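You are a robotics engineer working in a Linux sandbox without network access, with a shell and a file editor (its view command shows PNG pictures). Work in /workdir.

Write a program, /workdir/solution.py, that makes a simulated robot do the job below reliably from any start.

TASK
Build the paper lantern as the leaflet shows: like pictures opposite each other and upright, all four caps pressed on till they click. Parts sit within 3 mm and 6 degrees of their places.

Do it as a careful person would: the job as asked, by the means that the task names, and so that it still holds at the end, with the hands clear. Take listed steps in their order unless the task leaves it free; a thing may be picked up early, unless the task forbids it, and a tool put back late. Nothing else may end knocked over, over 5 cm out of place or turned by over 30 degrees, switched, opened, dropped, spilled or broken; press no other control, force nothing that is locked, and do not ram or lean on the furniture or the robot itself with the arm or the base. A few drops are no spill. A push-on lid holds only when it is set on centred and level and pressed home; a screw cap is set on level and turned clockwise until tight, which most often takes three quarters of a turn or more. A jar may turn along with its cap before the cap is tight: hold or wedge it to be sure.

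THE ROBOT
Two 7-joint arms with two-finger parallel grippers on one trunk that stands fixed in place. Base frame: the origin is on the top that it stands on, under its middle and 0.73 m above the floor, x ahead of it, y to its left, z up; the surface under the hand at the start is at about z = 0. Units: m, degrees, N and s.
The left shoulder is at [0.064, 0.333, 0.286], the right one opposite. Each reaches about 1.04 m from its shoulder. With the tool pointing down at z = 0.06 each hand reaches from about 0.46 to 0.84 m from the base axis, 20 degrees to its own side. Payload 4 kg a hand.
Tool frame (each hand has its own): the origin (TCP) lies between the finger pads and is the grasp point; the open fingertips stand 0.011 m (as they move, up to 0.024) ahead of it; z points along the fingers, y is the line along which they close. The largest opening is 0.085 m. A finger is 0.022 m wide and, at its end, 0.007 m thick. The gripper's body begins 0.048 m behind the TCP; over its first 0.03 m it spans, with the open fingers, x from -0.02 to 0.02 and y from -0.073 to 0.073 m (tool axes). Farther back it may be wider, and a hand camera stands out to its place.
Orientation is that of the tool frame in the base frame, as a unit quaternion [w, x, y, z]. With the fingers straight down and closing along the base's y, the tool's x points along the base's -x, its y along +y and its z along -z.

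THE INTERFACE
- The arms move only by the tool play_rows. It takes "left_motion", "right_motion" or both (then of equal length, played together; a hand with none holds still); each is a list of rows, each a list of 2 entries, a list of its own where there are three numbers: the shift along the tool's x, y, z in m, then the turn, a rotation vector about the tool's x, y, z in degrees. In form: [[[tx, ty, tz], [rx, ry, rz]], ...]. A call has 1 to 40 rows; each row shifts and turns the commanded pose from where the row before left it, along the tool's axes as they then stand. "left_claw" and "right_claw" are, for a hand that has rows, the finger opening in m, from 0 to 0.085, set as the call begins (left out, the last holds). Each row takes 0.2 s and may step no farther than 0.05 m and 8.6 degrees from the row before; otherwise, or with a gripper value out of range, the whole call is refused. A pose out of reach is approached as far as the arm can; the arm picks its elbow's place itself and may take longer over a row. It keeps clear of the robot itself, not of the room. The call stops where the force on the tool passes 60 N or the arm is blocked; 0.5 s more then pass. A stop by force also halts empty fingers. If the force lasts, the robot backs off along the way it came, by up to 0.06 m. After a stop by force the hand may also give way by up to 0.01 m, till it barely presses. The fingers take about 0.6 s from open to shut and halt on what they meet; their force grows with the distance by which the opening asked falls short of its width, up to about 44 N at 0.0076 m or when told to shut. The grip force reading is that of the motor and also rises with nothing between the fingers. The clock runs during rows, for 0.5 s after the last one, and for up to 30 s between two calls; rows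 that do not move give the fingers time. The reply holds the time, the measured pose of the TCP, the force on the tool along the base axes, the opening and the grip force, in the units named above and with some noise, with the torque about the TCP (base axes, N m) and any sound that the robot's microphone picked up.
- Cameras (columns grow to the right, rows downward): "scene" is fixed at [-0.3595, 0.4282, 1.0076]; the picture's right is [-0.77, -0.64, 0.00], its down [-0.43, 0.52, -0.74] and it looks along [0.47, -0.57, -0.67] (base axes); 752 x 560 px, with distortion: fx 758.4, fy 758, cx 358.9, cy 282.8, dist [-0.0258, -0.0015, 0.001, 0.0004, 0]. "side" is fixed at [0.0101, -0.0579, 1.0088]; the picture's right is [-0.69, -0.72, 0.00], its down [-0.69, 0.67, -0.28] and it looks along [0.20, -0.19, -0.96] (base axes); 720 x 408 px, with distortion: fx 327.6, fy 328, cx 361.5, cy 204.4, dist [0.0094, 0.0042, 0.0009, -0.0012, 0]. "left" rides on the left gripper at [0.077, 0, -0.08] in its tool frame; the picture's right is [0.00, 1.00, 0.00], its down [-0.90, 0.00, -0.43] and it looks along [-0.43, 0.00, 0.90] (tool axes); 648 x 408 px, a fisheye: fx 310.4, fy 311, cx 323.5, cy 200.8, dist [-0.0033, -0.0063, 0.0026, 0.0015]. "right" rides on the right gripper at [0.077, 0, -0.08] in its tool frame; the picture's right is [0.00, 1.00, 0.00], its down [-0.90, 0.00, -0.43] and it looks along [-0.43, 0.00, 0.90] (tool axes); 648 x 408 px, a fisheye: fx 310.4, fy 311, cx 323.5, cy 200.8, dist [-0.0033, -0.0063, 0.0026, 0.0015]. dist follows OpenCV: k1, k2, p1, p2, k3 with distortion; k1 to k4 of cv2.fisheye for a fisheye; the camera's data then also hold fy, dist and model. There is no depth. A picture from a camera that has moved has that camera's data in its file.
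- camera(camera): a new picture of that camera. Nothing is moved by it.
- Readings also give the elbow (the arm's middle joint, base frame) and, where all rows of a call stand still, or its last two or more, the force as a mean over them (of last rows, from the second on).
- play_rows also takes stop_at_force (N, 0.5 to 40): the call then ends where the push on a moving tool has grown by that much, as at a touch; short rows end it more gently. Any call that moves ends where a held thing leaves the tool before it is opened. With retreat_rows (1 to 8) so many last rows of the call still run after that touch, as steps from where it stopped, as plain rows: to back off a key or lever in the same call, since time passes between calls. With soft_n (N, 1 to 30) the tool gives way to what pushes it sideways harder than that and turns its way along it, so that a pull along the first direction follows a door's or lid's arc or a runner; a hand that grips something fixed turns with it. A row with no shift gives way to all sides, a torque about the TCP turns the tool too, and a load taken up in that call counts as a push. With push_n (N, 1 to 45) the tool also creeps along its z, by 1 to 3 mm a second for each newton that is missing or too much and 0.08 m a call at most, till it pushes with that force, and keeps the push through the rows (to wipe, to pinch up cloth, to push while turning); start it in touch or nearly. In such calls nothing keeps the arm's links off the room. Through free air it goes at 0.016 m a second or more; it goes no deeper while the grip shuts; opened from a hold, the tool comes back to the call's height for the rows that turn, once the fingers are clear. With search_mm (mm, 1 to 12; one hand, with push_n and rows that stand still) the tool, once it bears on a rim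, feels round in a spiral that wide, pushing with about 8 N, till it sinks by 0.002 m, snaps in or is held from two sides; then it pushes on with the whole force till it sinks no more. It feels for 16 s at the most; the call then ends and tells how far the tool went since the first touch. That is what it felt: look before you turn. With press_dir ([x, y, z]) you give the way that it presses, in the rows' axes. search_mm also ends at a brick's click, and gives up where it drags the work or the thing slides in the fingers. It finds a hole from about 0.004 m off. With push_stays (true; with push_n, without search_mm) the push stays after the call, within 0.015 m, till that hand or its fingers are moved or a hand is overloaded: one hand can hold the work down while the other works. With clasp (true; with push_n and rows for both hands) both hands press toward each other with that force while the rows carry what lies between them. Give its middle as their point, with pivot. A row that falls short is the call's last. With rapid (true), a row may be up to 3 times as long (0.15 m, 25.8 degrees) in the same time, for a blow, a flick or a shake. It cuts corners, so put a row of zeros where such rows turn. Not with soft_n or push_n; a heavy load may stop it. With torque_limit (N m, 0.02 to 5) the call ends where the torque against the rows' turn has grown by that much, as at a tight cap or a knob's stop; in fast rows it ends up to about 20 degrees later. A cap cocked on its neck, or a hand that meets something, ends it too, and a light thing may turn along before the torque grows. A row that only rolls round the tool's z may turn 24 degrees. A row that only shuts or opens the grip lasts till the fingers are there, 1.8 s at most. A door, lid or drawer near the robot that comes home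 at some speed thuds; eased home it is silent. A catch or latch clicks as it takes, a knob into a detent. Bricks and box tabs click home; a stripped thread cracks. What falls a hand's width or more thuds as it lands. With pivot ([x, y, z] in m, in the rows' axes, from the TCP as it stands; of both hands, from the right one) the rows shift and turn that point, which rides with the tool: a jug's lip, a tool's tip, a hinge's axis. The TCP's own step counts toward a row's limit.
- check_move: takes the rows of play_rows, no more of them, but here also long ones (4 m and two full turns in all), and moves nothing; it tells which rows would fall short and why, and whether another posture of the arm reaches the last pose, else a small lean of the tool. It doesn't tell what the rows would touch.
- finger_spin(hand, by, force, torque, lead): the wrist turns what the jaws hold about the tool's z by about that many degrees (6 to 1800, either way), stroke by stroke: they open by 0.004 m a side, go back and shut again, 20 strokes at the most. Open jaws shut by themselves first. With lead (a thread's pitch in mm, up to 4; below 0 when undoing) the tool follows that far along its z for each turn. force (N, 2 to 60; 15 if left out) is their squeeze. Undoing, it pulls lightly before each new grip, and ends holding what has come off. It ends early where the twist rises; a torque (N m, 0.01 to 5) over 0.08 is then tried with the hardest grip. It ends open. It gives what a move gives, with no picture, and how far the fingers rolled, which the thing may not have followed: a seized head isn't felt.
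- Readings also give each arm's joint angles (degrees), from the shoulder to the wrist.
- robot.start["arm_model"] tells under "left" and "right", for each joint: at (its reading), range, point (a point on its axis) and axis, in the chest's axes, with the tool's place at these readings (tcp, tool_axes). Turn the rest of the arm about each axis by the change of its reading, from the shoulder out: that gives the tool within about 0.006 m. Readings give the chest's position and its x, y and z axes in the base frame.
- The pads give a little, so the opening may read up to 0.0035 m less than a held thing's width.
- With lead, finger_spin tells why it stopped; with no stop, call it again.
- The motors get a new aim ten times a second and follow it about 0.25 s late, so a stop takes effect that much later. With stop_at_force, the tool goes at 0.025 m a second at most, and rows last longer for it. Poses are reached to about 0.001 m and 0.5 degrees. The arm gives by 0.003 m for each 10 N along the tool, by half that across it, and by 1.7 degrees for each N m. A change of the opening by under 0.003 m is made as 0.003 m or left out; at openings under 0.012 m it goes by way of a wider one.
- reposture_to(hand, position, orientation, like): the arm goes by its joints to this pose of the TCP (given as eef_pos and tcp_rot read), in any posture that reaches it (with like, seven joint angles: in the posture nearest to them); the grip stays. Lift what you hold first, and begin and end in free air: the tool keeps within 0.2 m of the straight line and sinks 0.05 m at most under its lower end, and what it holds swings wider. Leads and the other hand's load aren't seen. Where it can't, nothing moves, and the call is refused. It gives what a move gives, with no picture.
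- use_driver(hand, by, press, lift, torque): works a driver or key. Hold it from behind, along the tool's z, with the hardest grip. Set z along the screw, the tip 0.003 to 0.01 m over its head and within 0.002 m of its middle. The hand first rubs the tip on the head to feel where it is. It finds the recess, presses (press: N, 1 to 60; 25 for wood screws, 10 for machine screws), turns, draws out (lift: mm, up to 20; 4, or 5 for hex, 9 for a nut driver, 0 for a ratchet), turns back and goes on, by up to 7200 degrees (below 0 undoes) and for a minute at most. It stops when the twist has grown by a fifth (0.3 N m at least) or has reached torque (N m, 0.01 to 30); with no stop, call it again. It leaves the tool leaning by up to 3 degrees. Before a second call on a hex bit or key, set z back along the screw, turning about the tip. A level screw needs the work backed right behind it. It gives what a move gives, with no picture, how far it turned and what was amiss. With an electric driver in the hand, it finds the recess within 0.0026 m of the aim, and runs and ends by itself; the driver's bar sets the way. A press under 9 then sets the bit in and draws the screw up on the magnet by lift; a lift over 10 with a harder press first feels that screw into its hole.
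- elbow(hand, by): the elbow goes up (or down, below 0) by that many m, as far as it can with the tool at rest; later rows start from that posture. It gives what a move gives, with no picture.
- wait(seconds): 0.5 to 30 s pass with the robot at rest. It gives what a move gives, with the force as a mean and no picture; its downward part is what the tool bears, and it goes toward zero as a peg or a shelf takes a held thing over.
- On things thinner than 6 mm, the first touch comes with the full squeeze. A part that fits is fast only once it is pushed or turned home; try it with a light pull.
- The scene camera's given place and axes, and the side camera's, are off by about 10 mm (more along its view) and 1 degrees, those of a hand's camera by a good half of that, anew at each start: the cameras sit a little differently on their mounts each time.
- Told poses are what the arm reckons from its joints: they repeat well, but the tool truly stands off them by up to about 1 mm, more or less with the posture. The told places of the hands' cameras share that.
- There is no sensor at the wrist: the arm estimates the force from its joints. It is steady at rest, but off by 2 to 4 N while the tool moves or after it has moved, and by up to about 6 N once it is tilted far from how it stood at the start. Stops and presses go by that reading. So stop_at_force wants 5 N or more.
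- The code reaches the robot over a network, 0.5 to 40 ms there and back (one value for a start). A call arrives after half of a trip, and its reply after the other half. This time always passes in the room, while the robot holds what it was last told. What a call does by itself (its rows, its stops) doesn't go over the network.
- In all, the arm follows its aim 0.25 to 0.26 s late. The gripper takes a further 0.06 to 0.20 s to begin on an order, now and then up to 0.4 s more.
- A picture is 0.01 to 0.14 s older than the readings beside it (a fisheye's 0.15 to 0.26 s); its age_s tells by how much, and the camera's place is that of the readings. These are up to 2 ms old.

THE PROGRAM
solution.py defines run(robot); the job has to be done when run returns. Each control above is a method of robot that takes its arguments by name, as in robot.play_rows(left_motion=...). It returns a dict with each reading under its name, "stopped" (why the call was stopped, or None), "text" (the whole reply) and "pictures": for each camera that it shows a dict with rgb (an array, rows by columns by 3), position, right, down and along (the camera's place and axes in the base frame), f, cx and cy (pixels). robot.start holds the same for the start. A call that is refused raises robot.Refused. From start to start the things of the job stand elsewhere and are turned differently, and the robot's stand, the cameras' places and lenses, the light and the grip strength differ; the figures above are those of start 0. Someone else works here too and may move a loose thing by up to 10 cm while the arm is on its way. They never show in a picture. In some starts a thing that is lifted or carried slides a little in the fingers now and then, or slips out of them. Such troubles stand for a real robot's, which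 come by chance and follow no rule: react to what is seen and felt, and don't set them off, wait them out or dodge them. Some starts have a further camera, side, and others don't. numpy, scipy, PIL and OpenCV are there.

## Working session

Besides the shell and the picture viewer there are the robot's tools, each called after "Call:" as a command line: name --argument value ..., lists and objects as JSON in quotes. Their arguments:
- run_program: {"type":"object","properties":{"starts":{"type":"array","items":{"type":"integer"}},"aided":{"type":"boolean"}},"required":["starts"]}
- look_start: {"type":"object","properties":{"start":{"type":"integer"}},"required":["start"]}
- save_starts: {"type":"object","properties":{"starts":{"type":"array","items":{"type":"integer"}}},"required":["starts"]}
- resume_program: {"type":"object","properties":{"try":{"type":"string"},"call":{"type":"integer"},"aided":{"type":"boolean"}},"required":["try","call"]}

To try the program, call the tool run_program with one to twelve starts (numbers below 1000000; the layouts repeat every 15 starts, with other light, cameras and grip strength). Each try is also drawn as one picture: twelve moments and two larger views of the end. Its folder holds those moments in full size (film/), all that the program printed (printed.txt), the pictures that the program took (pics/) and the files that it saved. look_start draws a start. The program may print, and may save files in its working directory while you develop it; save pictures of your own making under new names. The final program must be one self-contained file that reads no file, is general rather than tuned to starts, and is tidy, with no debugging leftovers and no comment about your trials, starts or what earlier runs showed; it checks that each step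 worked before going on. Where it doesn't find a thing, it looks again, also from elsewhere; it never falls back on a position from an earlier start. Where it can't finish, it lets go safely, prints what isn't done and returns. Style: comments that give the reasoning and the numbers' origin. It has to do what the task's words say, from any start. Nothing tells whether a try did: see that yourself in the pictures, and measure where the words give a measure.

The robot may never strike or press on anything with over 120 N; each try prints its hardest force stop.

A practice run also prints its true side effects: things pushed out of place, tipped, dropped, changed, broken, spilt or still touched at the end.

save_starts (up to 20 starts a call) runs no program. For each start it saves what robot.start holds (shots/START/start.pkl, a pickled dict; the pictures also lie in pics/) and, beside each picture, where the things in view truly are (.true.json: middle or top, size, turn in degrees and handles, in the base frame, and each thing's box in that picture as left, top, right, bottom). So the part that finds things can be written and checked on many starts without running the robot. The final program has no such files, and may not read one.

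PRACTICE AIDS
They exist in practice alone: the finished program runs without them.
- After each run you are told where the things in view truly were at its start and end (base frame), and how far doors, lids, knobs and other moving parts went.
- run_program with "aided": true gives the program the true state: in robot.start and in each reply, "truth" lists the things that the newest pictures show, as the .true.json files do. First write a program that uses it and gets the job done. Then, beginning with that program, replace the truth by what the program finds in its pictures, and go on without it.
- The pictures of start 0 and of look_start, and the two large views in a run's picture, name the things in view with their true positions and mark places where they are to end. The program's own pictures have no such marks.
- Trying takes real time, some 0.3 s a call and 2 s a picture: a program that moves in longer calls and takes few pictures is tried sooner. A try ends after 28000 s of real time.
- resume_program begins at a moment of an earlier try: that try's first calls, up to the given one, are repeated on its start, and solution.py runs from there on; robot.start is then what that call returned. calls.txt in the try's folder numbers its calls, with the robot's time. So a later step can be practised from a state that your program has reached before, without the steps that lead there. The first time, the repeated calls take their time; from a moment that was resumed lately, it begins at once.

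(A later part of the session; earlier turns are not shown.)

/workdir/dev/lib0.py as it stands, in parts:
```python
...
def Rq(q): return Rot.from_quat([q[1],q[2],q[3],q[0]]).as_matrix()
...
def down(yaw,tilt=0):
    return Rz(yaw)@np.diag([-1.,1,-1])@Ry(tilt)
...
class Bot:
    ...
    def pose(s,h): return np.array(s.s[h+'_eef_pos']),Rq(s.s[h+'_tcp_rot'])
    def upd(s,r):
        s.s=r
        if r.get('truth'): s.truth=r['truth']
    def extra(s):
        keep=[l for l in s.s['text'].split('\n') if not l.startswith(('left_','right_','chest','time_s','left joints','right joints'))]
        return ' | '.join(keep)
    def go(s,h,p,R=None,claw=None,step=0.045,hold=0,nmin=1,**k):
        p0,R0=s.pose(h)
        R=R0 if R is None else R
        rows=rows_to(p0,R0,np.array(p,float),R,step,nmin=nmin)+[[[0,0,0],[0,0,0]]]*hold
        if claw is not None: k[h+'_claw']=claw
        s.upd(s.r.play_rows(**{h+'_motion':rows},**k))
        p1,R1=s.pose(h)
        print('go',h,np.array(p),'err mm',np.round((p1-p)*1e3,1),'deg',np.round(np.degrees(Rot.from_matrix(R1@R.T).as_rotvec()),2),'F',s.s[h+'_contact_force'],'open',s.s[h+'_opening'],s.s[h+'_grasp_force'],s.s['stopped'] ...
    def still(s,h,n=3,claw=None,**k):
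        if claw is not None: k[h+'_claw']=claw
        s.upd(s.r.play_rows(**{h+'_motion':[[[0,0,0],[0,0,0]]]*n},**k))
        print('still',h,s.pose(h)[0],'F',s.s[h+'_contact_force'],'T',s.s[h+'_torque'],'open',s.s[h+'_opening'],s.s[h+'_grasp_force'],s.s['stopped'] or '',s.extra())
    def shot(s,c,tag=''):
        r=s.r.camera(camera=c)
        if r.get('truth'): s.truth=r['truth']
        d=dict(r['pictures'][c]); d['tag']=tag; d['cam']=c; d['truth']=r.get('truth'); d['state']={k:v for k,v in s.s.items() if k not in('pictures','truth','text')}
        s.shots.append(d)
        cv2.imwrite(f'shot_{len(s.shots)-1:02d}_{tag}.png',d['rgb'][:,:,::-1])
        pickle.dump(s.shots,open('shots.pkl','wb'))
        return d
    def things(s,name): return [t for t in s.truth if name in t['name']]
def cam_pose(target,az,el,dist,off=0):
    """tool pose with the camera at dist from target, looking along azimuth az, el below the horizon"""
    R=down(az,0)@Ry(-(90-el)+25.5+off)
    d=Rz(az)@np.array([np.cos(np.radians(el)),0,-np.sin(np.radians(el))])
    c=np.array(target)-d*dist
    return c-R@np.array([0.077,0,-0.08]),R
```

```bash
cd /workdir; cat >> dev/lib0.py <<'EOF'

def rodrigues(a,ang):
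    K=np.array([[0,-a[2],a[1]],[a[2],0,-a[0]],[-a[1],a[0],0]])
    return np.eye(3)+np.sin(ang)[:,None,None]*K+(1-np.cos(ang))[:,None,None]*(K@K)
class Arm:
    def __init__(s,m,chest):
        P=np.array(m['point'])+chest;A=np.array(m['axis'],float);A/=np.linalg.norm(A,axis=1)[:,None];t=np.array(m['tcp'])+chest;T=np.array(m['tool_axes']).T
        for i in range(7):
            R=Rot.from_rotvec(-np.radians(m['at'][i])*A[i]).as_matrix()
            P[i+1:]=(P[i+1:]-P[i])@R.T+P[i];A[i+1:]=A[i+1:]@R.T;t=R@(t-P[i])+P[i];T=R@T
        s.P,s.A,s.t,s.T=P,A,t,Rot.from_matrix(T).as_matrix()
        s.lim=np.array(m['range']); s.sg=np.sign(A[[0,2,4,6],2])
        s.S=np.array([P[0,0],P[0,1],P[1,2]]); s.a=P[3,2]-P[1,2]; s.b=P[5,2]-P[3,2]; s.c=t[2]-P[5,2]
    def fk(s,q):
        q=np.radians(np.atleast_2d(q)); n=len(q); R=np.tile(np.eye(3),(n,1,1)); p=np.tile(s.P[0],(n,1)); pts=[];ax=[]
        for i in range(7):
            pts.append(p);ax.append(R@s.A[i]);R=R@rodrigues(s.A[i],q[:,i]); p=p+R@((s.P[i+1] if i<6 else s.t)-s.P[i])
        return np.stack(pts,1),np.stack(ax,1),p,R@s.T
    def ik(s,p,R,psi=np.arange(-70,71,10.)):
        W=p-s.c*R[:,2]; d=W-s.S; L=np.linalg.norm(d); d=d/L
        ca=(s.a**2+L*L-s.b**2)/(2*s.a*L)
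        if abs(ca)>=1: return np.zeros((0,7)),np.zeros(0)
        up=np.array([0,0,1.])-d[2]*d; up/=np.linalg.norm(up); side=np.cross(d,up); ps=np.radians(psi)
        u=ca*d+np.sqrt(1-ca*ca)*(np.cos(ps)[:,None]*up+np.sin(ps)[:,None]*side)
        f=(W-s.S-s.a*u)/s.b; n=np.cross(u,f); n/=np.linalg.norm(n,axis=1)[:,None]
        Ru=np.stack([np.cross(n,u),n,u],2); Rf=np.stack([np.cross(n,f),n,f],2); Rw=Rf.transpose(0,2,1)@R@s.T.T
        def zyz(M,sg): return np.arctan2(sg*M[:,1,2],sg*M[:,0,2]),sg*np.arccos(np.clip(M[:,2,2],-1,1)),np.arctan2(sg*M[:,2,1],-sg*M[:,2,0])
        q4=np.arccos(np.clip((u*f).sum(1),-1,1)); out=[]
        for s1 in (1,-1):
            a=zyz(Ru,s1)
            for s2 in (1,-1):
                b=zyz(Rw,s2); out.append(np.stack([a[0]*s.sg[0],a[1],a[2]*s.sg[1],q4,b[0]*s.sg[2],b[1],b[2]*s.sg[3]],1))
        return np.degrees(np.vstack(out)),np.tile(psi,4)
    def margin(s,q): return np.minimum(q-s.lim[:,0],s.lim[:,1]-q).min(-1)
    def best(s,p,R):
        q,psi=s.ik(p,R)
        if not len(q): return None
        m=s.margin(q); c=np.abs(psi)+3*np.maximum(0,25-m)+1000*(m<2)+20*(q[:,1]<0)+60*(q[:,5]<0)
        i=c.argmin()
        return q[i] if m[i]>=2 else None
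def quat(R):
    x,y,z,w=Rot.from_matrix(R).as_quat(); return [float(w),float(x),float(y),float(z)]
def _repost(s,h,p,R,q=None):
    if not hasattr(s,'arms'):
        m=pickle.load(open('/workdir/shots/0/start.pkl','rb'))
        s.arms={k:Arm(m['arm_model'][k],np.array(m['chest position'])) for k in('left','right')}
    if q is None: q=s.arms[h].best(np.array(p),R)
    t=s.s['time_s']
    try: s.upd(s.r.reposture_to(hand=h,position=[float(x) for x in p],orientation=quat(R),**({} if q is None else {'like':[float(x) for x in q]})))
    except s.r.Refused as e: print('REFUSED',e,q); return False
    p1,R1=s.pose(h)
    print('rep',h,np.array(p),'like',None if q is None else np.round(q),'got',s.s[h+'_joint angles'],'err',np.round((p1-p)*1e3,1),np.round(np.degrees(Rot.from_matrix(R1@R.T).as_rotvec()),2),'dt %.1f'%(s.s['time_s']-t),s.s['stopped'] or '',s.extra())
    return True
Bot.repost=_repost
EOF
cat > /tmp/k.py <<'EOF'
import sys; sys.path.insert(0,'/workdir/dev')
from lib0 import *
d=pickle.load(open(f'shots/0/start.pkl','rb'))
for h in('left','right'):
    a=Arm(d['arm_model'][h],np.array(d['chest position']))
    q=a.best(np.array(d[h+'_eef_pos']),Rq(d[h+'_tcp_rot'])); print(q,d[h+'_joint angles'],a.fk(q)[2],d[h+'_eef_pos'],a.fk(q)[3].ravel())
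a=Arm(d['arm_model']['left'],np.array(d['chest position']))
for s in pickle.load(open('/workdir/runs/004_start13/shots.pkl','rb')): print(1e3*(s['state']['left_eef_pos']-a.fk(s['state']['left_joint angles'])[2]))
EOF
python3 /tmp/k.py
cat > solution.py <<'EOF'
import sys; sys.path.insert(0,'/workdir/dev')
from lib0 import *
def run(robot):
    b=Bot(robot)
    posts=sorted(b.things('grooved'),key=lambda t:t['centre'][1]); caps=b.things('cap')
    h='left'
    def view(t,az,el,dist,tag,off=0,h='left'):
        p,R=cam_pose(t,az,el,dist,off)
        p0,_=b.pose(h)
        if p0[2]<0.3: b.go(h,[p0[0],p0[1],0.32])
        if b.repost(h,[p[0],p[1],max(p[2],0.32)],R):
            b.go(h,p,R,hold=2)
            b.shot(h,tag)
    c=np.array(posts[1]['centre']); c[2]=0.179
    view(c,180,90,0.115,'post',-20)
    c[2]=0.14
    view(c,180,40,0.19,'postside',-10)
    c=np.array(max(caps,key=lambda t:t['centre'][0])['centre'])
    view(c,-60,50,0.14,'cap',0)
    # lift a post and show it to the other hand
    c=np.array(posts[0]['centre']); y=posts[0]['yaw']+90
    b.go(h,[0.5,0.1,0.32])
    b.repost(h,[c[0],c[1],0.3],down(y))
    b.go(h,[c[0],c[1],0.15],down(y),claw=0.04,hold=2)
    b.shot(h,'pregrip')
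    b.still(h,4,claw=0.0)
    b.shot(h,'grip')
    b.go(h,[c[0],c[1],0.36])
    b.shot(h,'held')
    b.go(h,[0.5,0.0,0.42],hold=2)
    for z,el,d in ((0.29,0,0.16),(0.35,0,0.18)):
        p,R=cam_pose([0.5,0,z],90,el+10,d,-10)
        if b.repost('right',p,R):
            b.shot('right','show')
    p,R=cam_pose([0.5,0,0.29],90,10,0.14,-10)
    b.go('right',p,R)
    for k in range(3):
        b.go(h,[0.5,0.0,0.42],down(y-45*k),hold=2)
        b.shot('right','show')
EOF
```

```text
[ 51.0992  27.099    0.      77.0637   0.0138  75.6858 128.6794] [54.3, 27.0, 5.4, 77.2, -2.5, 75.8, 131.0] [[ 0.3712 -0.0579  0.2739]] [0.3724, -0.057, 0.2739] [-1.     -0.0037  0.0017 -0.0037  1.     -0.0019 -0.0017 -0.0019 -1.    ]
[ -27.481    10.4155   -0.       86.4186   -0.2103   83.0093 -152.6132] [0.5, 11.1, 35.1, 87.3, -6.6, 83.5, -145.2] [[ 0.4063 -0.5073  0.3527]] [0.4056, -0.5085, 0.3527] [-1.      0.0022  0.0042  0.0022  1.      0.0018 -0.0042  0.0018 -1.    ]
[[ 0.0468  0.1455 -0.3224]]
[[-0.3004  0.0527 -0.6172]]
[[-0.2026  0.1675 -0.3541]]
[[-0.0959 -0.3673  0.2175]]
[[-0.1972 -0.7977  0.4283]]
[[ 0.0705 -0.4562  0.1836]]
[[ 0.0842 -0.4449  0.0437]]
[[-0.5043 -0.2996  0.2435]]
[[-0.1441 -0.0995 -0.0981]]
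```

Call:
run_program --starts '[13]' --aided true

```text
start 13: the program ran to its end; ended at 65 s after 32 calls; force stops 0; side effects: andon post0 is still touched; picture: runs/005_start13/film.png
truly, at the start (base frame, m): lantern base middle [0.419, -0.026, 0.013], turned -153.0 degrees; battery candle middle [0.648, -0.116, 0.036], turned -33.0 degrees; grooved post middle [0.352, 0.154, 0.095], turned 88.0 degrees; grooved post middle [0.354, 0.204, 0.095], turned 178.0 degrees; grooved post middle [0.355, 0.254, 0.095], turned 88.0 degrees; grooved post middle [0.357, 0.304, 0.095], turned -2.0 degrees; toadstool panel middle [0.572, -0.233, 0.071], turned 95.0 degrees; fir panel middle [0.527, -0.238, 0.071], turned 95.0 degrees; toadstool panel middle [0.438, -0.246, 0.071], turned 95.0 degrees; fir panel middle [0.482, -0.242, 0.071], turned 95.0 degrees; crown frame middle [0.546, 0.299, 0.006], turned -64.0 degrees; post cap middle [0.629, 0.076, 0.011], turned -90.0 degrees; post cap middle [0.561, 0.015, 0.011], turned 172.0 degrees; post cap middle [0.609, 0.03, 0.011], turned -119.0 degrees; post cap middle [0.416, 0.284, 0.011], turned -79.0 degrees; panel rack middle [0.507, -0.239, 0.014], turned 95.0 degrees
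truly, at the end (base frame, m): lantern base middle [0.419, -0.026, 0.013], turned -153.0 degrees; battery candle middle [0.648, -0.116, 0.036], turned -33.0 degrees; grooved post middle [0.5, 0.001, 0.357], turned -2.0 degrees; grooved post middle [0.353, 0.205, 0.095], turned 178.0 degrees; grooved post middle [0.355, 0.255, 0.095], turned 88.0 degrees; grooved post middle [0.357, 0.305, 0.095], turned -2.0 degrees; toadstool panel middle [0.572, -0.233, 0.071], turned 95.0 degrees; fir panel middle [0.527, -0.238, 0.071], turned 95.0 degrees; toadstool panel middle [0.438, -0.246, 0.071], turned 95.0 degrees; fir panel middle [0.482, -0.242, 0.071], turned 95.0 degrees; crown frame middle [0.546, 0.299, 0.006], turned -64.0 degrees; post cap middle [0.629, 0.076, 0.011], turned -90.0 degrees; post cap middle [0.561, 0.015, 0.011], turned 172.0 degrees; post cap middle [0.609, 0.03, 0.011], turned -119.0 degrees; post cap middle [0.416, 0.284, 0.011], turned -79.0 degrees; panel rack middle [0.507, -0.239, 0.014], turned 95.0 degrees
.0, 11.5, -141.9, 112.4, 10.7, 72.6, -40.1] err [ 0.5 -0.2  0. ] [-0.23  0.11  0.1 ] dt 9.6  
go left [0.285 0.204 0.207] err mm [-0.7  1.1  0.3] deg [ 0.34 -0.23  0.02] F [1.1, -0.4, 0.0] open 0.0853 0.1  
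go left [0.2843 0.2051 0.32  ] err mm [ 0.8  0.4 -0.6] deg [-0.11 -0.23 -0.01] F [0.9, 1.0, -1.4] open 0.0853 0.1  
rep left [0.3908 0.204  0.32  ] like [ 14.  31.   0.  72.  -8. 110. -15.] got [13.0, 30.9, -1.5, 72.4, -7.9, 110.3, -14.7] err [-0.1  0.2  0.3] [-0.07  0.05 -0.22] dt 7.0  
go left [0.3908 0.204  0.2398] err mm [ 0.3 -0.4 -0.4] deg [0.07 0.05 0.22] F [0.2, 0.2, 0.0] open 0.0853 0.0  
go left [0.3911 0.2036 0.32  ] err mm [-0.2  0.8  1. ] deg [ 0.   -0.47 -0.  ] F [0.9, -0.8, -0.4] open 0.0853 0.0  
rep left [0.6313 0.072  0.32  ] like [  20.   37.    0.   54.  -10.   78. -139.] got [20.8, 36.7, 2.5, 53.8, -11.0, 78.7, -137.8] err [ 0.2 -0.2  0.3] [ 0.12 -0.04  0.01] dt 7.0  
go left [0.6313 0.072  0.0601] err mm [-0.7  0.1 -1. ] deg [0.28 0.01 0.01] F [0.3, 0.4, -0.1] open 0.0853 0.0  
go left [0.5  0.1  0.32] err mm [0.  1.6 1. ] deg [-0.46  0.14  0.06] F [1.5, 0.7, -0.4] open 0.0853 0.0  
rep left [0.352 0.154 0.3  ] like [ 31.   6.   0. 102.   0.  72. -29.] got [26.0, 5.8, -5.3, 101.8, 0.4, 72.4, -29.4] err [0.  0.1 0.1] [-0.23  0.12  0.05] dt 6.2  
go left [0.352 0.154 0.15 ] err mm [1.5 0.1 5. ] deg [ 1.02 -0.59  0.05] F [-0.1, 0.1, 11.3] open 0.04 1.3  
still left [0.3529 0.1548 0.1507] F [0.9, 0.1, 4.0] T [-0.12, 0.12, 0.15] open 0.02 43.3  
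go left [0.352 0.154 0.36 ] err mm [-1.4 -0.3 -0.8] deg [0.   0.11 0.  ] F [1.0, 0.3, -1.1] open 0.02 43.2  
go left [0.5  0.   0.42] err mm [-0.6 -0.3  1.1] deg [-0.   -0.11 -0.  ] F [0.8, 0.4, 0.4] open 0.02 42.9  
rep right [ 0.5    -0.0522  0.3528] like [ -0.  26.   0.  99. -69.  76. -58.] got [-0.9, 25.5, -0.9, 99.1, -68.1, 75.5, -58.1] err [0.5 0.1 0.4] [-0.15 -0.11  0.03] dt 10.1  
rep right [ 0.5    -0.0719  0.4163] like [ -3.  21.   0.  93. -66.  82. -67.] got [-2.9, 21.1, 0.0, 92.8, -65.3, 82.1, -67.2] err [-0.1 -0.8  0.6] [-0.33 -0.12 -0.27] dt 1.3  
go right [ 0.5    -0.0325  0.3494] err mm [-0.3  1.3 -0.5] deg [0.61 0.03 0.4 ] F [-0.8, -1.1, 2.8] open 0.0853 0.1  
go left [0.5  0.   0.42] err mm [ 0.2 -0.6 -0.1] deg [ 0.23 -0.   -0.41] F [0.6, 0.2, -0.1] open 0.02 42.9  
go left [0.5  0.   0.42] err mm [ 0.8  0.3 -0.4] deg [0.   0.   0.33] F [0.2, 0.0, -0.8] open 0.02 42.8  
go left [0.5  0.   0.42] err mm [-0.7  0.1  0.6] deg [-0.08  0.08 -0.27] F [1.1, 0.1, -0.6] open 0.02 42.8
```

```bash
cd /workdir/runs/005_start13; head -2 printed.txt | cut -c1-250; ls shot_*; python3 -c "
import cv2,numpy as np,glob
f=sorted(glob.glob('shot_*.png'))
a=[cv2.imread(x) for x in f]
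cv2.imwrite('/tmp/a.png',np.vstack([np.hstack(a[:2]),np.hstack(a[2:4]),np.hstack(a[4:6])]))
a=[cv2.resize(x[:,224:424],None,fx=1.6,fy=1.6,interpolation=cv2.INTER_CUBIC) for x in a[6:]]
cv2.imwrite('/tmp/b.png',np.hstack(a))"
```

```text
go left [0.4441 0.1185 0.32  ] err mm [-0.1  0.   0.1] deg [-0.   -0.11  0.  ] F [1.2, 0.2, -1.2] open 0.0853 0.0  
rep left [0.285 0.204 0.32 ] like [-111.   12. -152.  113.   10.   73.  -43.] got [-105.0, 11.5, -141.9, 112.4, 10.7, 72.6, -40.1] err [ 0.5 -0.2  0. ] [-0.23  0.11  0.1 ] dt 9.6  
shot_00_post.png
shot_01_postside.png
shot_02_cap.png
shot_03_pregrip.png
shot_04_grip.png
shot_05_held.png
shot_06_show.png
shot_07_show.png
shot_08_show.png
shot_09_show.png
shot_10_show.png
```

View /tmp/a.png

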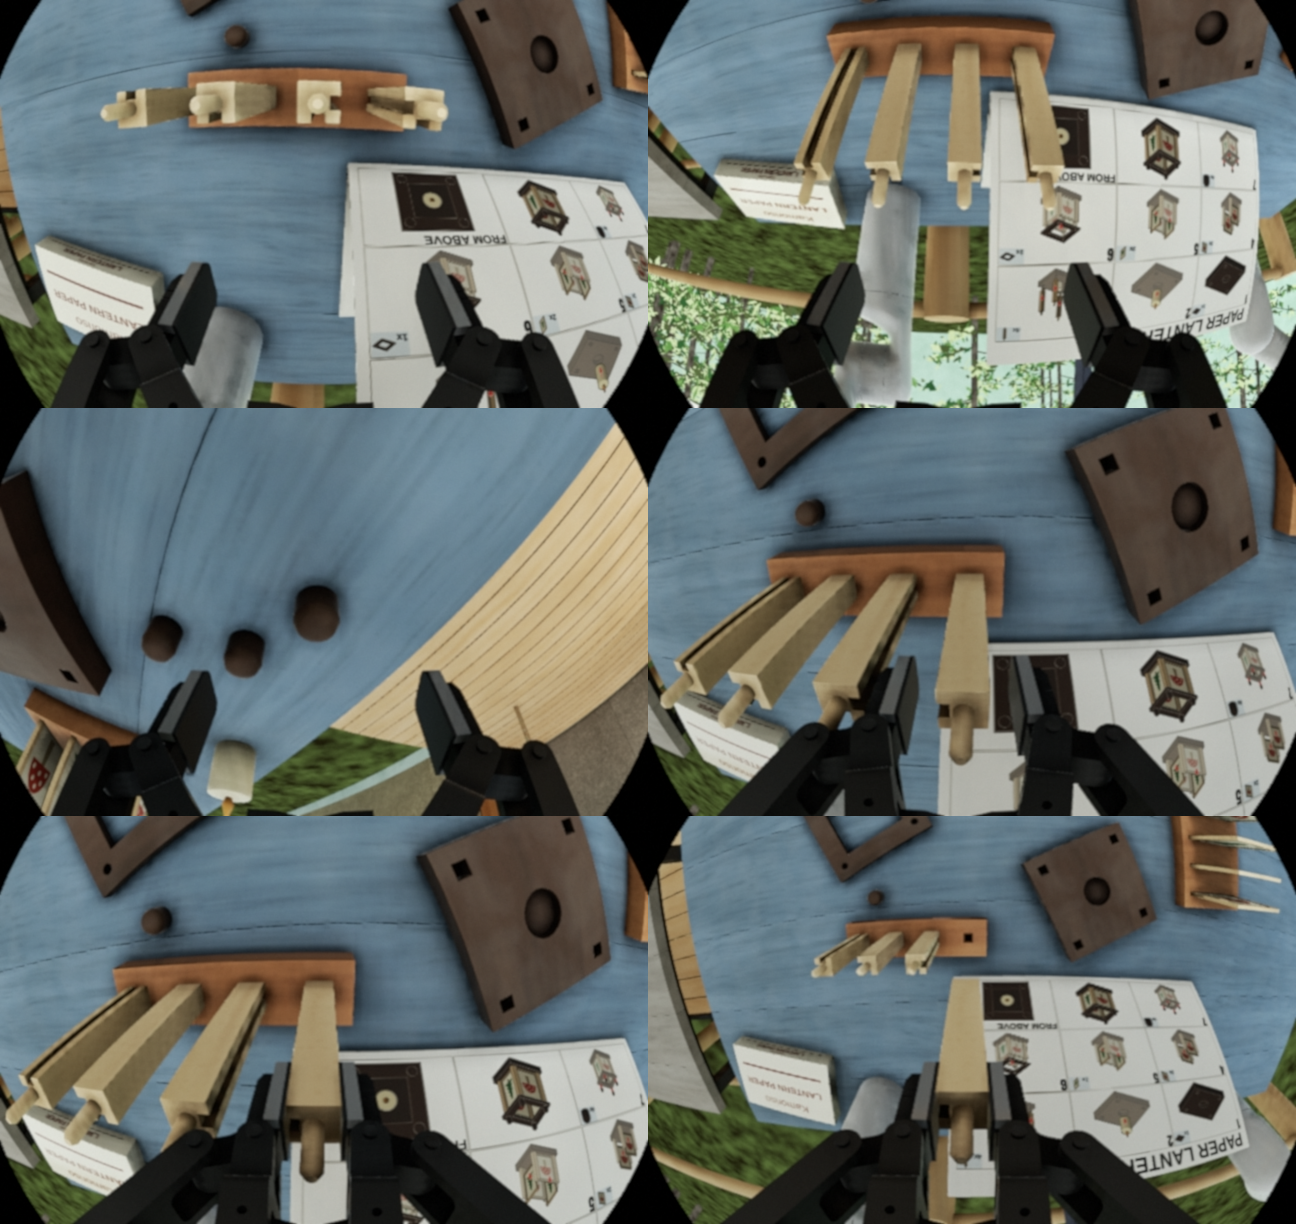

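View /tmp/b.png

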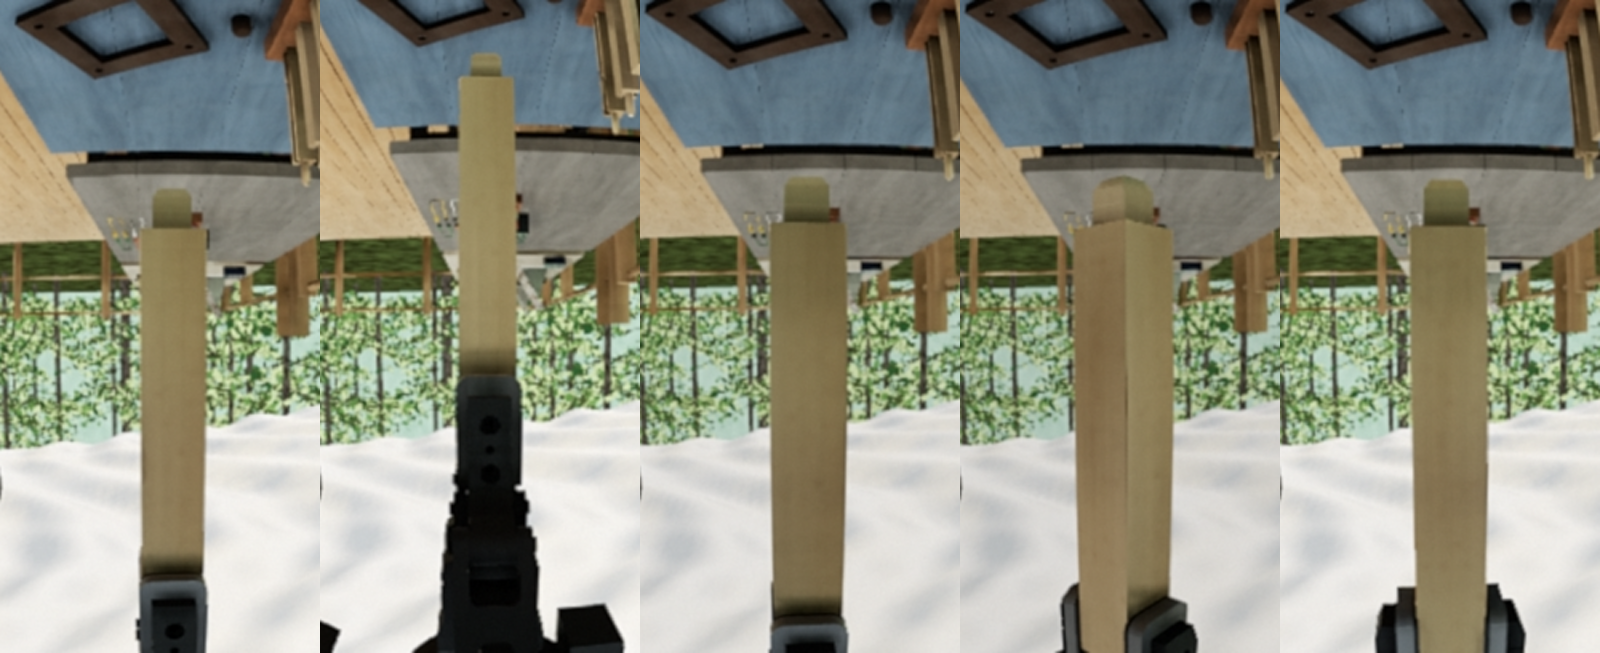

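```bash
cd /workdir; cat > dev/cam0.py <<'EOF'
import sys; sys.path.insert(0,'/workdir/dev')
from lib0 import *
import json
from scipy.optimize import least_squares
from scipy.ndimage import map_coordinates
class View:
    def __init__(s,d):
        s.rgb=d['rgb']; s.pos=np.array(d['position'],float); s.R=Rot.from_matrix(np.array([d['right'],d['down'],d['along']]).T).as_matrix()
        s.f=np.array([d['f'],d.get('fy',d['f'])]); s.c=np.array([d['cx'],d['cy']]); s.k=np.array(d.get('dist',np.zeros(5))); s.fish=d.get('model')=='fisheye'
        s.pos0,s.R0=s.pos.copy(),s.R.copy()
    def mount(s,m):
        s.pos=s.pos0+s.R0@m[:3]; s.R=s.R0@Rot.from_rotvec(m[3:6]).as_matrix(); return s
    def project(s,P):
        c=(np.asarray(P,float)-s.pos)@s.R; k=s.k
        if s.fish:
            r=np.hypot(c[...,0],c[...,1])+1e-12; t=np.arctan2(r,c[...,2]); t2=t*t
            return c[...,:2]*(t*(1+t2*(k[0]+t2*(k[1]+t2*(k[2]+t2*k[3]))))/r)[...,None]*s.f+s.c
        z=np.maximum(c[...,2],1e-3); x=c[...,0]/z;y=c[...,1]/z;r2=x*x+y*y; g=1+r2*(k[0]+r2*(k[1]+r2*k[4]))
        return np.stack([x*g+2*k[2]*x*y+k[3]*(r2+2*x*x),y*g+k[2]*(r2+2*y*y)+2*k[3]*x*y],-1)*s.f+s.c
    def ray(s,uv):
        m=(np.asarray(uv,float)-s.c)/s.f; k=s.k
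        if s.fish:
            r=np.linalg.norm(m,axis=-1)+1e-12; t=r.copy()
            for _ in range(8):
                t2=t*t; t=r/(1+t2*(k[0]+t2*(k[1]+t2*(k[2]+t2*k[3]))))
            d=np.concatenate([m*(np.sin(t)/r)[...,None],np.cos(t)[...,None]],-1)
        else:
            u=cv2.undistortPoints(m.reshape(-1,1,2),np.eye(3),k).reshape(m.shape); d=np.concatenate([u,np.ones(u.shape[:-1]+(1,))],-1); d/=np.linalg.norm(d,axis=-1,keepdims=True)
        return d@s.R.T
    def on(s,uv,z):
        d=s.ray(uv); return s.pos+d*((z-s.pos[2])/d[...,2])[...,None]
    def rect(s,o,ex,ey,w,h,mm=0.25):
        """picture of the plane through o, w x h mm"""
        x=(np.arange(int(w/mm))+.5)*mm-w/2; y=(np.arange(int(h/mm))+.5)*mm-h/2
        P=np.array(o)+x[None,:,None]*1e-3*np.array(ex)+y[:,None,None]*1e-3*np.array(ey)
        uv=s.project(P).astype(np.float32)
        return cv2.remap(s.rgb,uv[...,0],uv[...,1],cv2.INTER_CUBIC)
def load(path):
    d=json.load(open(path[:-4]+'.json')); d['rgb']=cv2.imread(path)[:,:,::-1].copy(); return View(d)
def grid(im,mm,step=5):
    im=im.copy(); h,w=im.shape[:2]
    for k in range(-100,101):
        x=int(round(w/2+k*step/mm-.5)); y=int(round(h/2+k*step/mm-.5)); c=(255,0,0) if k==0 else (0,255,255)
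        if 0<=x<w: im[::4,x]=c
        if 0<=y<h: im[y,::4]=c
    return im
def save(name,im): cv2.imwrite(name,np.ascontiguousarray(im[:,:,::-1]))
EOF
cat > solution.py <<'EOF'
import sys; sys.path.insert(0,'/workdir/dev')
from lib0 import *
def run(robot):
    b=Bot(robot)
    base=b.things('base')[0]; c=np.array(base['centre']); c[2]=0.026
    posts=sorted(b.things('grooved'),key=lambda t:t['centre'][1]); caps=b.things('cap'); crown=b.things('crown')[0]; cand=b.things('candle')[0]
    def view(t,az,el,dist,tag,off=0,h='left',rep=True):
        p,R=cam_pose(t,az,el,dist,off)
        p0,_=b.pose(h)
        if rep:
            if p0[2]<0.3: b.go(h,[p0[0],p0[1],0.32])
            if not b.repost(h,[p[0],p[1],max(p[2],0.32)],R): return
        b.go(h,p,R,hold=2)
        b.shot(h,tag)
    for o in (0.06,0.04,0.02,0.0,0.085):
        b.still('left',6,claw=o); b.shot('left','fingers')
    for az in (0,60,120,180,-120,-60):
        view(c,az,65,0.2,'base',0)
        view(c,az,85,0.17,'base',-10,rep=False)
    view(c,0,65,0.3,'base',0)
    view(c,0,65,0.4,'base',0,rep=False)
    cc=np.array(crown['centre']); cc[2]=0.012
    view(cc,60,85,0.17,'crown',-10)
    view(cc,60,50,0.2,'crown',-10,rep=False)
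    cc=np.array(posts[1]['centre']); cc[2]=0.156
    view(cc,180,90,0.125,'post',-20)
    view(cc,150,25,0.17,'post',-20)
    cc=np.array(max(caps,key=lambda t:t['centre'][0])['centre'])
    view(cc,0,35,0.14,'cap',-5)
    view(cc,0,90,0.13,'cap',-15,rep=False)
    cc=np.array(cand['centre'])
    b.go('left',[0.5,0.2,0.35])
    view(cc,20,35,0.18,'candle',-10,h='right')
    view(cc,20,90,0.18,'candle',-15,h='right',rep=False)
    pan=max(b.things('toadstool'),key=lambda t:t['centre'][0]); cc=np.array(pan['centre'])
    view(cc,185,35,0.2,'panel',-10,h='right')
    cc[2]=0.136
    view(cc,185,90,0.12,'panel',-20,h='right')
EOF
```

```text
(no output)
```

Call:
run_program --starts '[13]' --aided true

```text
start 13: the program ran to its end; ended at 159 s after 81 calls; force stops 0; side effects: none; picture: runs/006_start13/film.png
truly, at the start (base frame, m): lantern base middle [0.419, -0.026, 0.013], turned -153.0 degrees; battery candle middle [0.648, -0.116, 0.036], turned -33.0 degrees; grooved post middle [0.352, 0.154, 0.095], turned 88.0 degrees; grooved post middle [0.354, 0.204, 0.095], turned 178.0 degrees; grooved post middle [0.355, 0.254, 0.095], turned 88.0 degrees; grooved post middle [0.357, 0.304, 0.095], turned -2.0 degrees; toadstool panel middle [0.572, -0.233, 0.071], turned 95.0 degrees; fir panel middle [0.527, -0.238, 0.071], turned 95.0 degrees; toadstool panel middle [0.438, -0.246, 0.071], turned 95.0 degrees; fir panel middle [0.482, -0.242, 0.071], turned 95.0 degrees; crown frame middle [0.546, 0.299, 0.006], turned -64.0 degrees; post cap middle [0.629, 0.076, 0.011], turned -90.0 degrees; post cap middle [0.561, 0.015, 0.011], turned 172.0 degrees; post cap middle [0.609, 0.03, 0.011], turned -119.0 degrees; post cap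 middle [0.416, 0.284, 0.011], turned -79.0 degrees; panel rack middle [0.507, -0.239, 0.014], turned 95.0 degrees
truly, at the end (base frame, m): lantern base middle [0.419, -0.026, 0.013], turned -153.0 degrees; battery candle middle [0.648, -0.116, 0.036], turned -33.0 degrees; grooved post middle [0.352, 0.154, 0.095], turned 88.0 degrees; grooved post middle [0.354, 0.204, 0.095], turned 178.0 degrees; grooved post middle [0.355, 0.254, 0.095], turned 88.0 degrees; grooved post middle [0.357, 0.304, 0.095], turned -2.0 degrees; toadstool panel middle [0.572, -0.233, 0.071], turned 95.0 degrees; fir panel middle [0.527, -0.238, 0.071], turned 95.0 degrees; toadstool panel middle [0.438, -0.246, 0.071], turned 95.0 degrees; fir panel middle [0.482, -0.242, 0.071], turned 95.0 degrees; crown frame middle [0.546, 0.299, 0.006], turned -64.0 degrees; post cap middle [0.629, 0.076, 0.011], turned -90.0 degrees; post cap middle [0.561, 0.015, 0.011], turned 172.0 degrees; post cap middle [0.609, 0.03, 0.011], turned -119.0 degrees; post cap middle [0.416, 0.284, 0.011], turned -79.0 degrees; panel rack middle [0.507, -0.239, 0.014], turned 95.0 degrees
13.   10.   73.  -43.] got [-104.2, 12.0, -141.7, 112.6, 11.2, 72.5, -40.9] err [-0.5  0.  -0.1] [-0.23 -0.12  0.1 ] dt 7.9  
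go left [0.285 0.204 0.194] err mm [0.1 1.  0.1] deg [ 0.11 -0.    0.12] F [1.2, -0.1, 0.3] open 0.0853 0.0  
go left [0.2851 0.205  0.32  ] err mm [-0.3 -0.3 -0.3] deg [-0.11 -0.11 -0.01] F [1.9, 0.2, -2.1] open 0.0853 0.1  
REFUSED it found no way there; nothing moved None
rep left [0.6231 0.076  0.32  ] like [ 33.  23.  -0.  85.  26.  45. 133.] got [31.2, 23.2, -3.0, 84.8, 27.9, 45.7, 131.3] err [ 0.2 -0.6  0.7] [ 0.08 -0.05  0.14] dt 9.3  
go left [0.6231 0.076  0.069 ] err mm [-0.4  0.3 -0.3] deg [ 0.08 -0.05  0.14] F [1.4, 1.8, -1.8] open 0.0853 0.1  
go left [0.6901 0.076  0.0483] err mm [-0.  -0.5 -0.4] deg [-0.25  0.05 -0.21] F [1.4, 0.0, 0.0] open 0.0853 0.0  
go left [0.5  0.2  0.35] err mm [ 0.1 -0.3  1. ] deg [ 0.11 -0.   -0.01] F [0.7, -1.0, -0.3] open 0.0853 0.0  
go right [ 0.4475 -0.3092  0.32  ] err mm [-0.1  0.6  0.7] deg [ 0.11 -0.23  0.  ] F [-0.7, 0.0, 0.1] open 0.0853 0.0  
rep right [ 0.6131 -0.1287  0.32  ] like [  59.   21.   52.  100.  -41.   32. -146.] got [58.5, 18.7, 51.3, 102.0, -38.1, 30.5, -146.7] err [ 0.  -0.1 -0.2] [ 0.04 -0.16  0.08] dt 15.3  
go right [ 0.6131 -0.1287  0.1265] err mm [0.2 0.2 0.1] deg [-0.01  0.35 -0.04] F [-1.3, -0.3, 0.6] open 0.0853 0.1  
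go right [ 0.7054 -0.0951  0.1233] err mm [-6.1 -2.5  0.8] deg [ 1.09 -2.97 -0.04] F [-0.3, -0.6, 0.9] open 0.0853 0.2  right hand out of reach, approached as far as the arm can: row 7 (row 7: joint 4 at its end (1 is at the shoulder); short by 0.006 m and 3.0 degrees)
go right [ 0.6993 -0.0976  0.32  ] err mm [  -2.4   -0.4 -177.1] deg [ 0.02 -0.11  0.  ] F [-0.4, -0.2, 0.4] open 0.0853 0.0  right hand out of reach, approached as far as the arm can: row 1 (row 1: joint 4 at its end (1 is at the shoulder); short by 0.02 m and 0.0 degrees)
REFUSED it found no way there; nothing moved None
go right [ 0.6969 -0.098   0.32  ] err mm [  -1.5   -0.7 -164.9] deg [ 0.06 -0.34  0.  ] F [-1.4, -0.5, 0.4] open 0.0853 0.1  right hand out of reach, approached as far as the arm can: row 1 (row 1: joint 4 at its end (1 is at the shoulder); short by 0.032 m and 0.0 degrees)
rep right [ 0.5033 -0.239   0.32  ] like [12. 16. -0. 86.  1. 73. -7.] got [9.7, 15.8, -2.8, 85.7, 1.5, 72.9, -7.7] err [-0.5  0.   0. ] [ 0.11 -0.12  0.05] dt 11.8  
go right [ 0.5033 -0.239   0.169 ] err mm [ 0.4 -0.5 -0.2] deg [-0.02  0.11  0.16] F [-1.6, -0.9, 1.2] open 0.0853 0.0
```

```bash
cd /workdir/runs/006_start13; ls shot_* | tr '\n' ' '; python3 -c "
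import cv2,numpy as np,glob
f=sorted(glob.glob('shot_*.png'))
a=[cv2.imread(x) for x in f[-8:]]
a=[x[:,100:548] for x in a]
cv2.imwrite('/tmp/a.png',np.vstack([np.hstack(a[:4]),np.hstack(a[4:8])]))
"; grep REF -B1 printed.txt | cut -c1-150 | head
```

```text
shot_00_fingers.png shot_01_fingers.png shot_02_fingers.png shot_03_fingers.png shot_04_fingers.png shot_05_base.png shot_06_base.png shot_07_base.png shot_08_base.png shot_09_base.png shot_10_base.png shot_11_base.png shot_12_base.png shot_13_base.png shot_14_base.png shot_15_base.png shot_16_base.png shot_17_base.png shot_18_base.png shot_19_crown.png shot_20_crown.png shot_21_post.png shot_22_cap.png shot_23_cap.png shot_24_candle.png shot_25_candle.png shot_26_panel.png go left [0.2851 0.205  0.32  ] err mm [-0.3 -0.3 -0.3] deg [-0.11 -0.11 -0.01] F [1.9, 0.2, -2.1] open 0.0853 0.1  
REFUSED it found no way there; nothing moved None
--
go right [ 0.6993 -0.0976  0.32  ] err mm [  -2.4   -0.4 -177.1] deg [ 0.02 -0.11  0.  ] F [-0.4, -0.2, 0.4] open 0.0853 0.0  right hand out of reach,
REFUSED it found no way there; nothing moved None
```

View /tmp/a.png

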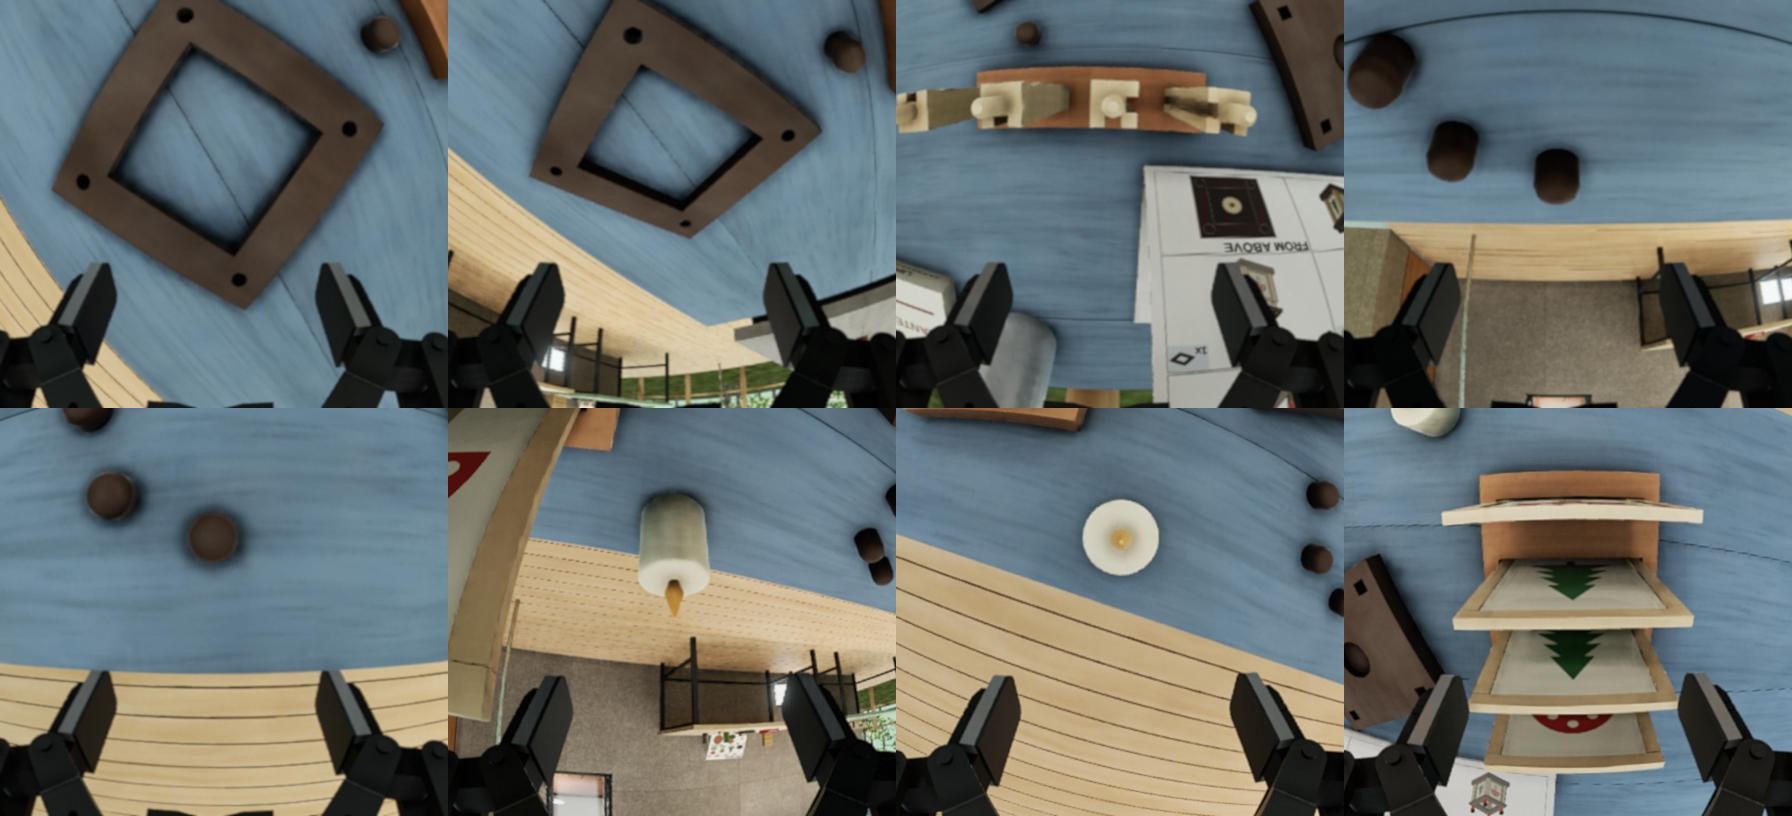

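```bash
cd /workdir; cat > /tmp/ba.py <<'EOF'
import sys; sys.path.insert(0,'/workdir/dev')
from cam0 import *
S=pickle.load(open('runs/006_start13/shots.pkl','rb'))
V=[View(s) for s in S if s['tag']=='base']
C=np.array([[1,1],[-1,1],[-1,-1],[1,-1.]])
def socks(x,pitch): return np.c_[C*pitch,np.zeros(4)]@Rz(x[3]).T+x[:3]
x=np.array([0.419,-0.026,0.026,-153.]); pitch=0.058
def centroid(v,P,yaw,rad):
    im=v.rect(P,Rz(yaw)[:,0],Rz(yaw)[:,1],rad,rad,0.25).astype(float).sum(2)
    lo=np.percentile(im,5); hi=np.median(np.r_[im[0],im[-1],im[:,0],im[:,-1]])
    w=np.clip((hi-im)/(hi-lo)*2-0.5,0,1); n,lab=cv2.connectedComponents((w>0).astype(np.uint8)); l=lab[np.unravel_index(cv2.GaussianBlur(w,(0,0),12).argmax(),w.shape)]; w*=lab==l
    yy,xx=np.mgrid[:im.shape[0],:im.shape[1]]; c=np.array([(w*xx).sum(),(w*yy).sum()])/w.sum()
    c=(c+.5)*.25-rad/2
    return v.project(P+1e-3*(c[0]*Rz(yaw)[:,0]+c[1]*Rz(yaw)[:,1])),np.sqrt(w.sum())*.25
m=np.zeros(6)
for it in range(4):
    obs=[[centroid(v.mount(m),P,x[3],34 if it==0 else 24) for P in socks(x,pitch)] for v in V]
    O=np.array([[o[0] for o in ob] for ob in obs])
    def res(p): return np.array([v.mount(p[:6]).project(socks(p[6:10],p[10])) for v in V]).ravel()-O.ravel()
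    r=least_squares(res,np.r_[m,x,pitch],loss='soft_l1',f_scale=1.0,x_scale=[1e-3]*3+[3e-3]*3+[1e-3]*3+[.3,1e-3]); m,x,pitch=r.x[:6],r.x[6:10],r.x[10]
    print(m[:3]*1e3,np.degrees(m[3:]),x[:3]*1e3,x[3],pitch*1e3,np.sqrt(np.mean(r.fun**2)))
print('size',np.median([[o[1] for o in ob] for ob in obs]))
for v,o,s in zip(V,O,[s for s in S if s['tag']=='base']):
    v.mount(m)
    r=least_squares(lambda p:(v.project(socks(np.r_[p[:2],x[2],p[2]],pitch))-o).ravel(),x[[0,1,3]],x_scale=[1e-3,1e-3,.3])
    r2=least_squares(lambda p:(v.project(socks(p,pitch))-o).ravel(),x,x_scale=[1e-3,1e-3,1e-3,.3])
    print(np.round((r.x-x[[0,1,3]])*[1e3,1e3,1],2),'rms %.2f'%np.sqrt(np.mean(r.fun**2)),np.round((r2.x-x)*[1e3,1e3,1e3,1],2),'rms %.2f'%np.sqrt(np.mean(r2.fun**2)),np.round(s['state']['left_joint angles']))
pickle.dump((m,x),open('/tmp/m13.pkl','wb'))
v=V[1].mount(m); a=grid(v.rect(x[:3]+Rz(x[3])@[0.035,0.035,0],Rz(x[3])[:,0],Rz(x[3])[:,1],120,120,0.15),0.15)
v=View(S[19]).mount(m); b=grid(v.rect(np.array([0.546,0.299,0.012])+Rz(-64)@[0.035,0.035,0],Rz(-64)[:,0],Rz(-64)[:,1],120,120,0.15),0.15)
save('/tmp/a.png',(255*(np.hstack([a,b])/255.)**0.6).astype(np.uint8))
EOF
python3 /tmp/ba.py
```

```text
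[ 3.0156 -2.5611 -6.4541] [-0.2291  0.2514 -0.0572] [419.0139 -25.746   27.4308] -152.35742753479707 57.72560068755158 5.183424234577694
[ 3.5063 -2.4945 -6.8897] [-0.1928  0.1371  0.1458] [419.017  -25.7595  27.1997] -152.5115142413862 57.87532585399093 2.5335214596461952
[ 3.4537 -2.4409 -7.0215] [-0.1639  0.1526  0.1085] [419.0107 -25.7276  27.0515] -152.47590917449523 57.932337065878194 1.7694832938885168
[ 3.454  -2.4403 -7.0223] [-0.1638  0.1526  0.1079] [419.0108 -25.7279  27.052 ] -152.47519323691597 57.93246127128303 1.7644836368938421
size 12.399124314904235
[ 0.24 -0.19  0.01] rms 0.09 [ 0.18 -0.19  0.16  0.01] rms 0.07 [ 45.  36.  -0.  90.  -0.  53. 135.]
[0.03 0.08 0.01] rms 0.19 [ 0.06  0.07 -0.31  0.01] rms 0.11 [ 36.  48.  -4.  73.  -4.  68. 144.]
[-0.11  0.06 -0.01] rms 0.16 [-0.13  0.03  0.1  -0.01] rms 0.16 [44. 37. -2. 89.  0. 54. 74.]
[ 0.11  0.14 -0.01] rms 0.10 [ 0.12  0.15 -0.19 -0.01] rms 0.05 [27. 38. -9. 95. -7. 46. 91.]
[-0.11 -0.13  0.  ] rms 0.09 [-0.12 -0.1  -0.09  0.  ] rms 0.09 [44. 37. -1. 89.  0. 53. 15.]
[-0.14 -0.12 -0.01] rms 0.13 [-0.15 -0.11 -0.19 -0.01] rms 0.09 [ 38.  30.  -4. 111.  -2.  30.  20.]
[0.11 0.23 0.04] rms 0.15 [ 0.06  0.23 -0.14  0.04] rms 0.14 [ 44.  37.   0.  89.  -0.  54. -44.]
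[ 0.04 -0.07 -0.03] rms 0.18 [ 0.05 -0.07  0.13 -0.03] rms 0.17 [ 59.  33.   7. 105.   8.  36. -60.]
[ 0.06  0.08 -0.04] rms 0.09 [ 0.06  0.09  0.03 -0.04] rms 0.09 [  44.   36.    0.   90.    0.   53. -104.]
[ 1.39  2.52 -0.27] rms 5.71 [ 1.68  2.81  6.84 -0.27] rms 4.61 [  58.   43.    6.   83.    7.   59. -118.]
[ 0.15 -0.06 -0.03] rms 0.11 [ 0.15 -0.06 -0.01 -0.03] rms 0.11 [  63.   38.   30.   92.  -22.   56. -146.]
[-0.27 -0.11 -0.01] rms 0.14 [-0.27 -0.13 -0.19 -0.01] rms 0.11 [  61.   53.   30.   67.  -20.   75. -153.]
[-0.19  0.   -0.03] rms 0.06 [-0.21  0.    0.05 -0.03] rms 0.06 [ 50.  27.   1.  89.  -1.  65. 132.]
[ 0.02 -0.01  0.02] rms 0.10 [ 0.25 -0.01 -0.54  0.02] rms 0.09 [ 52.  19.  -1.  83.  -0.  78. 127.]
```

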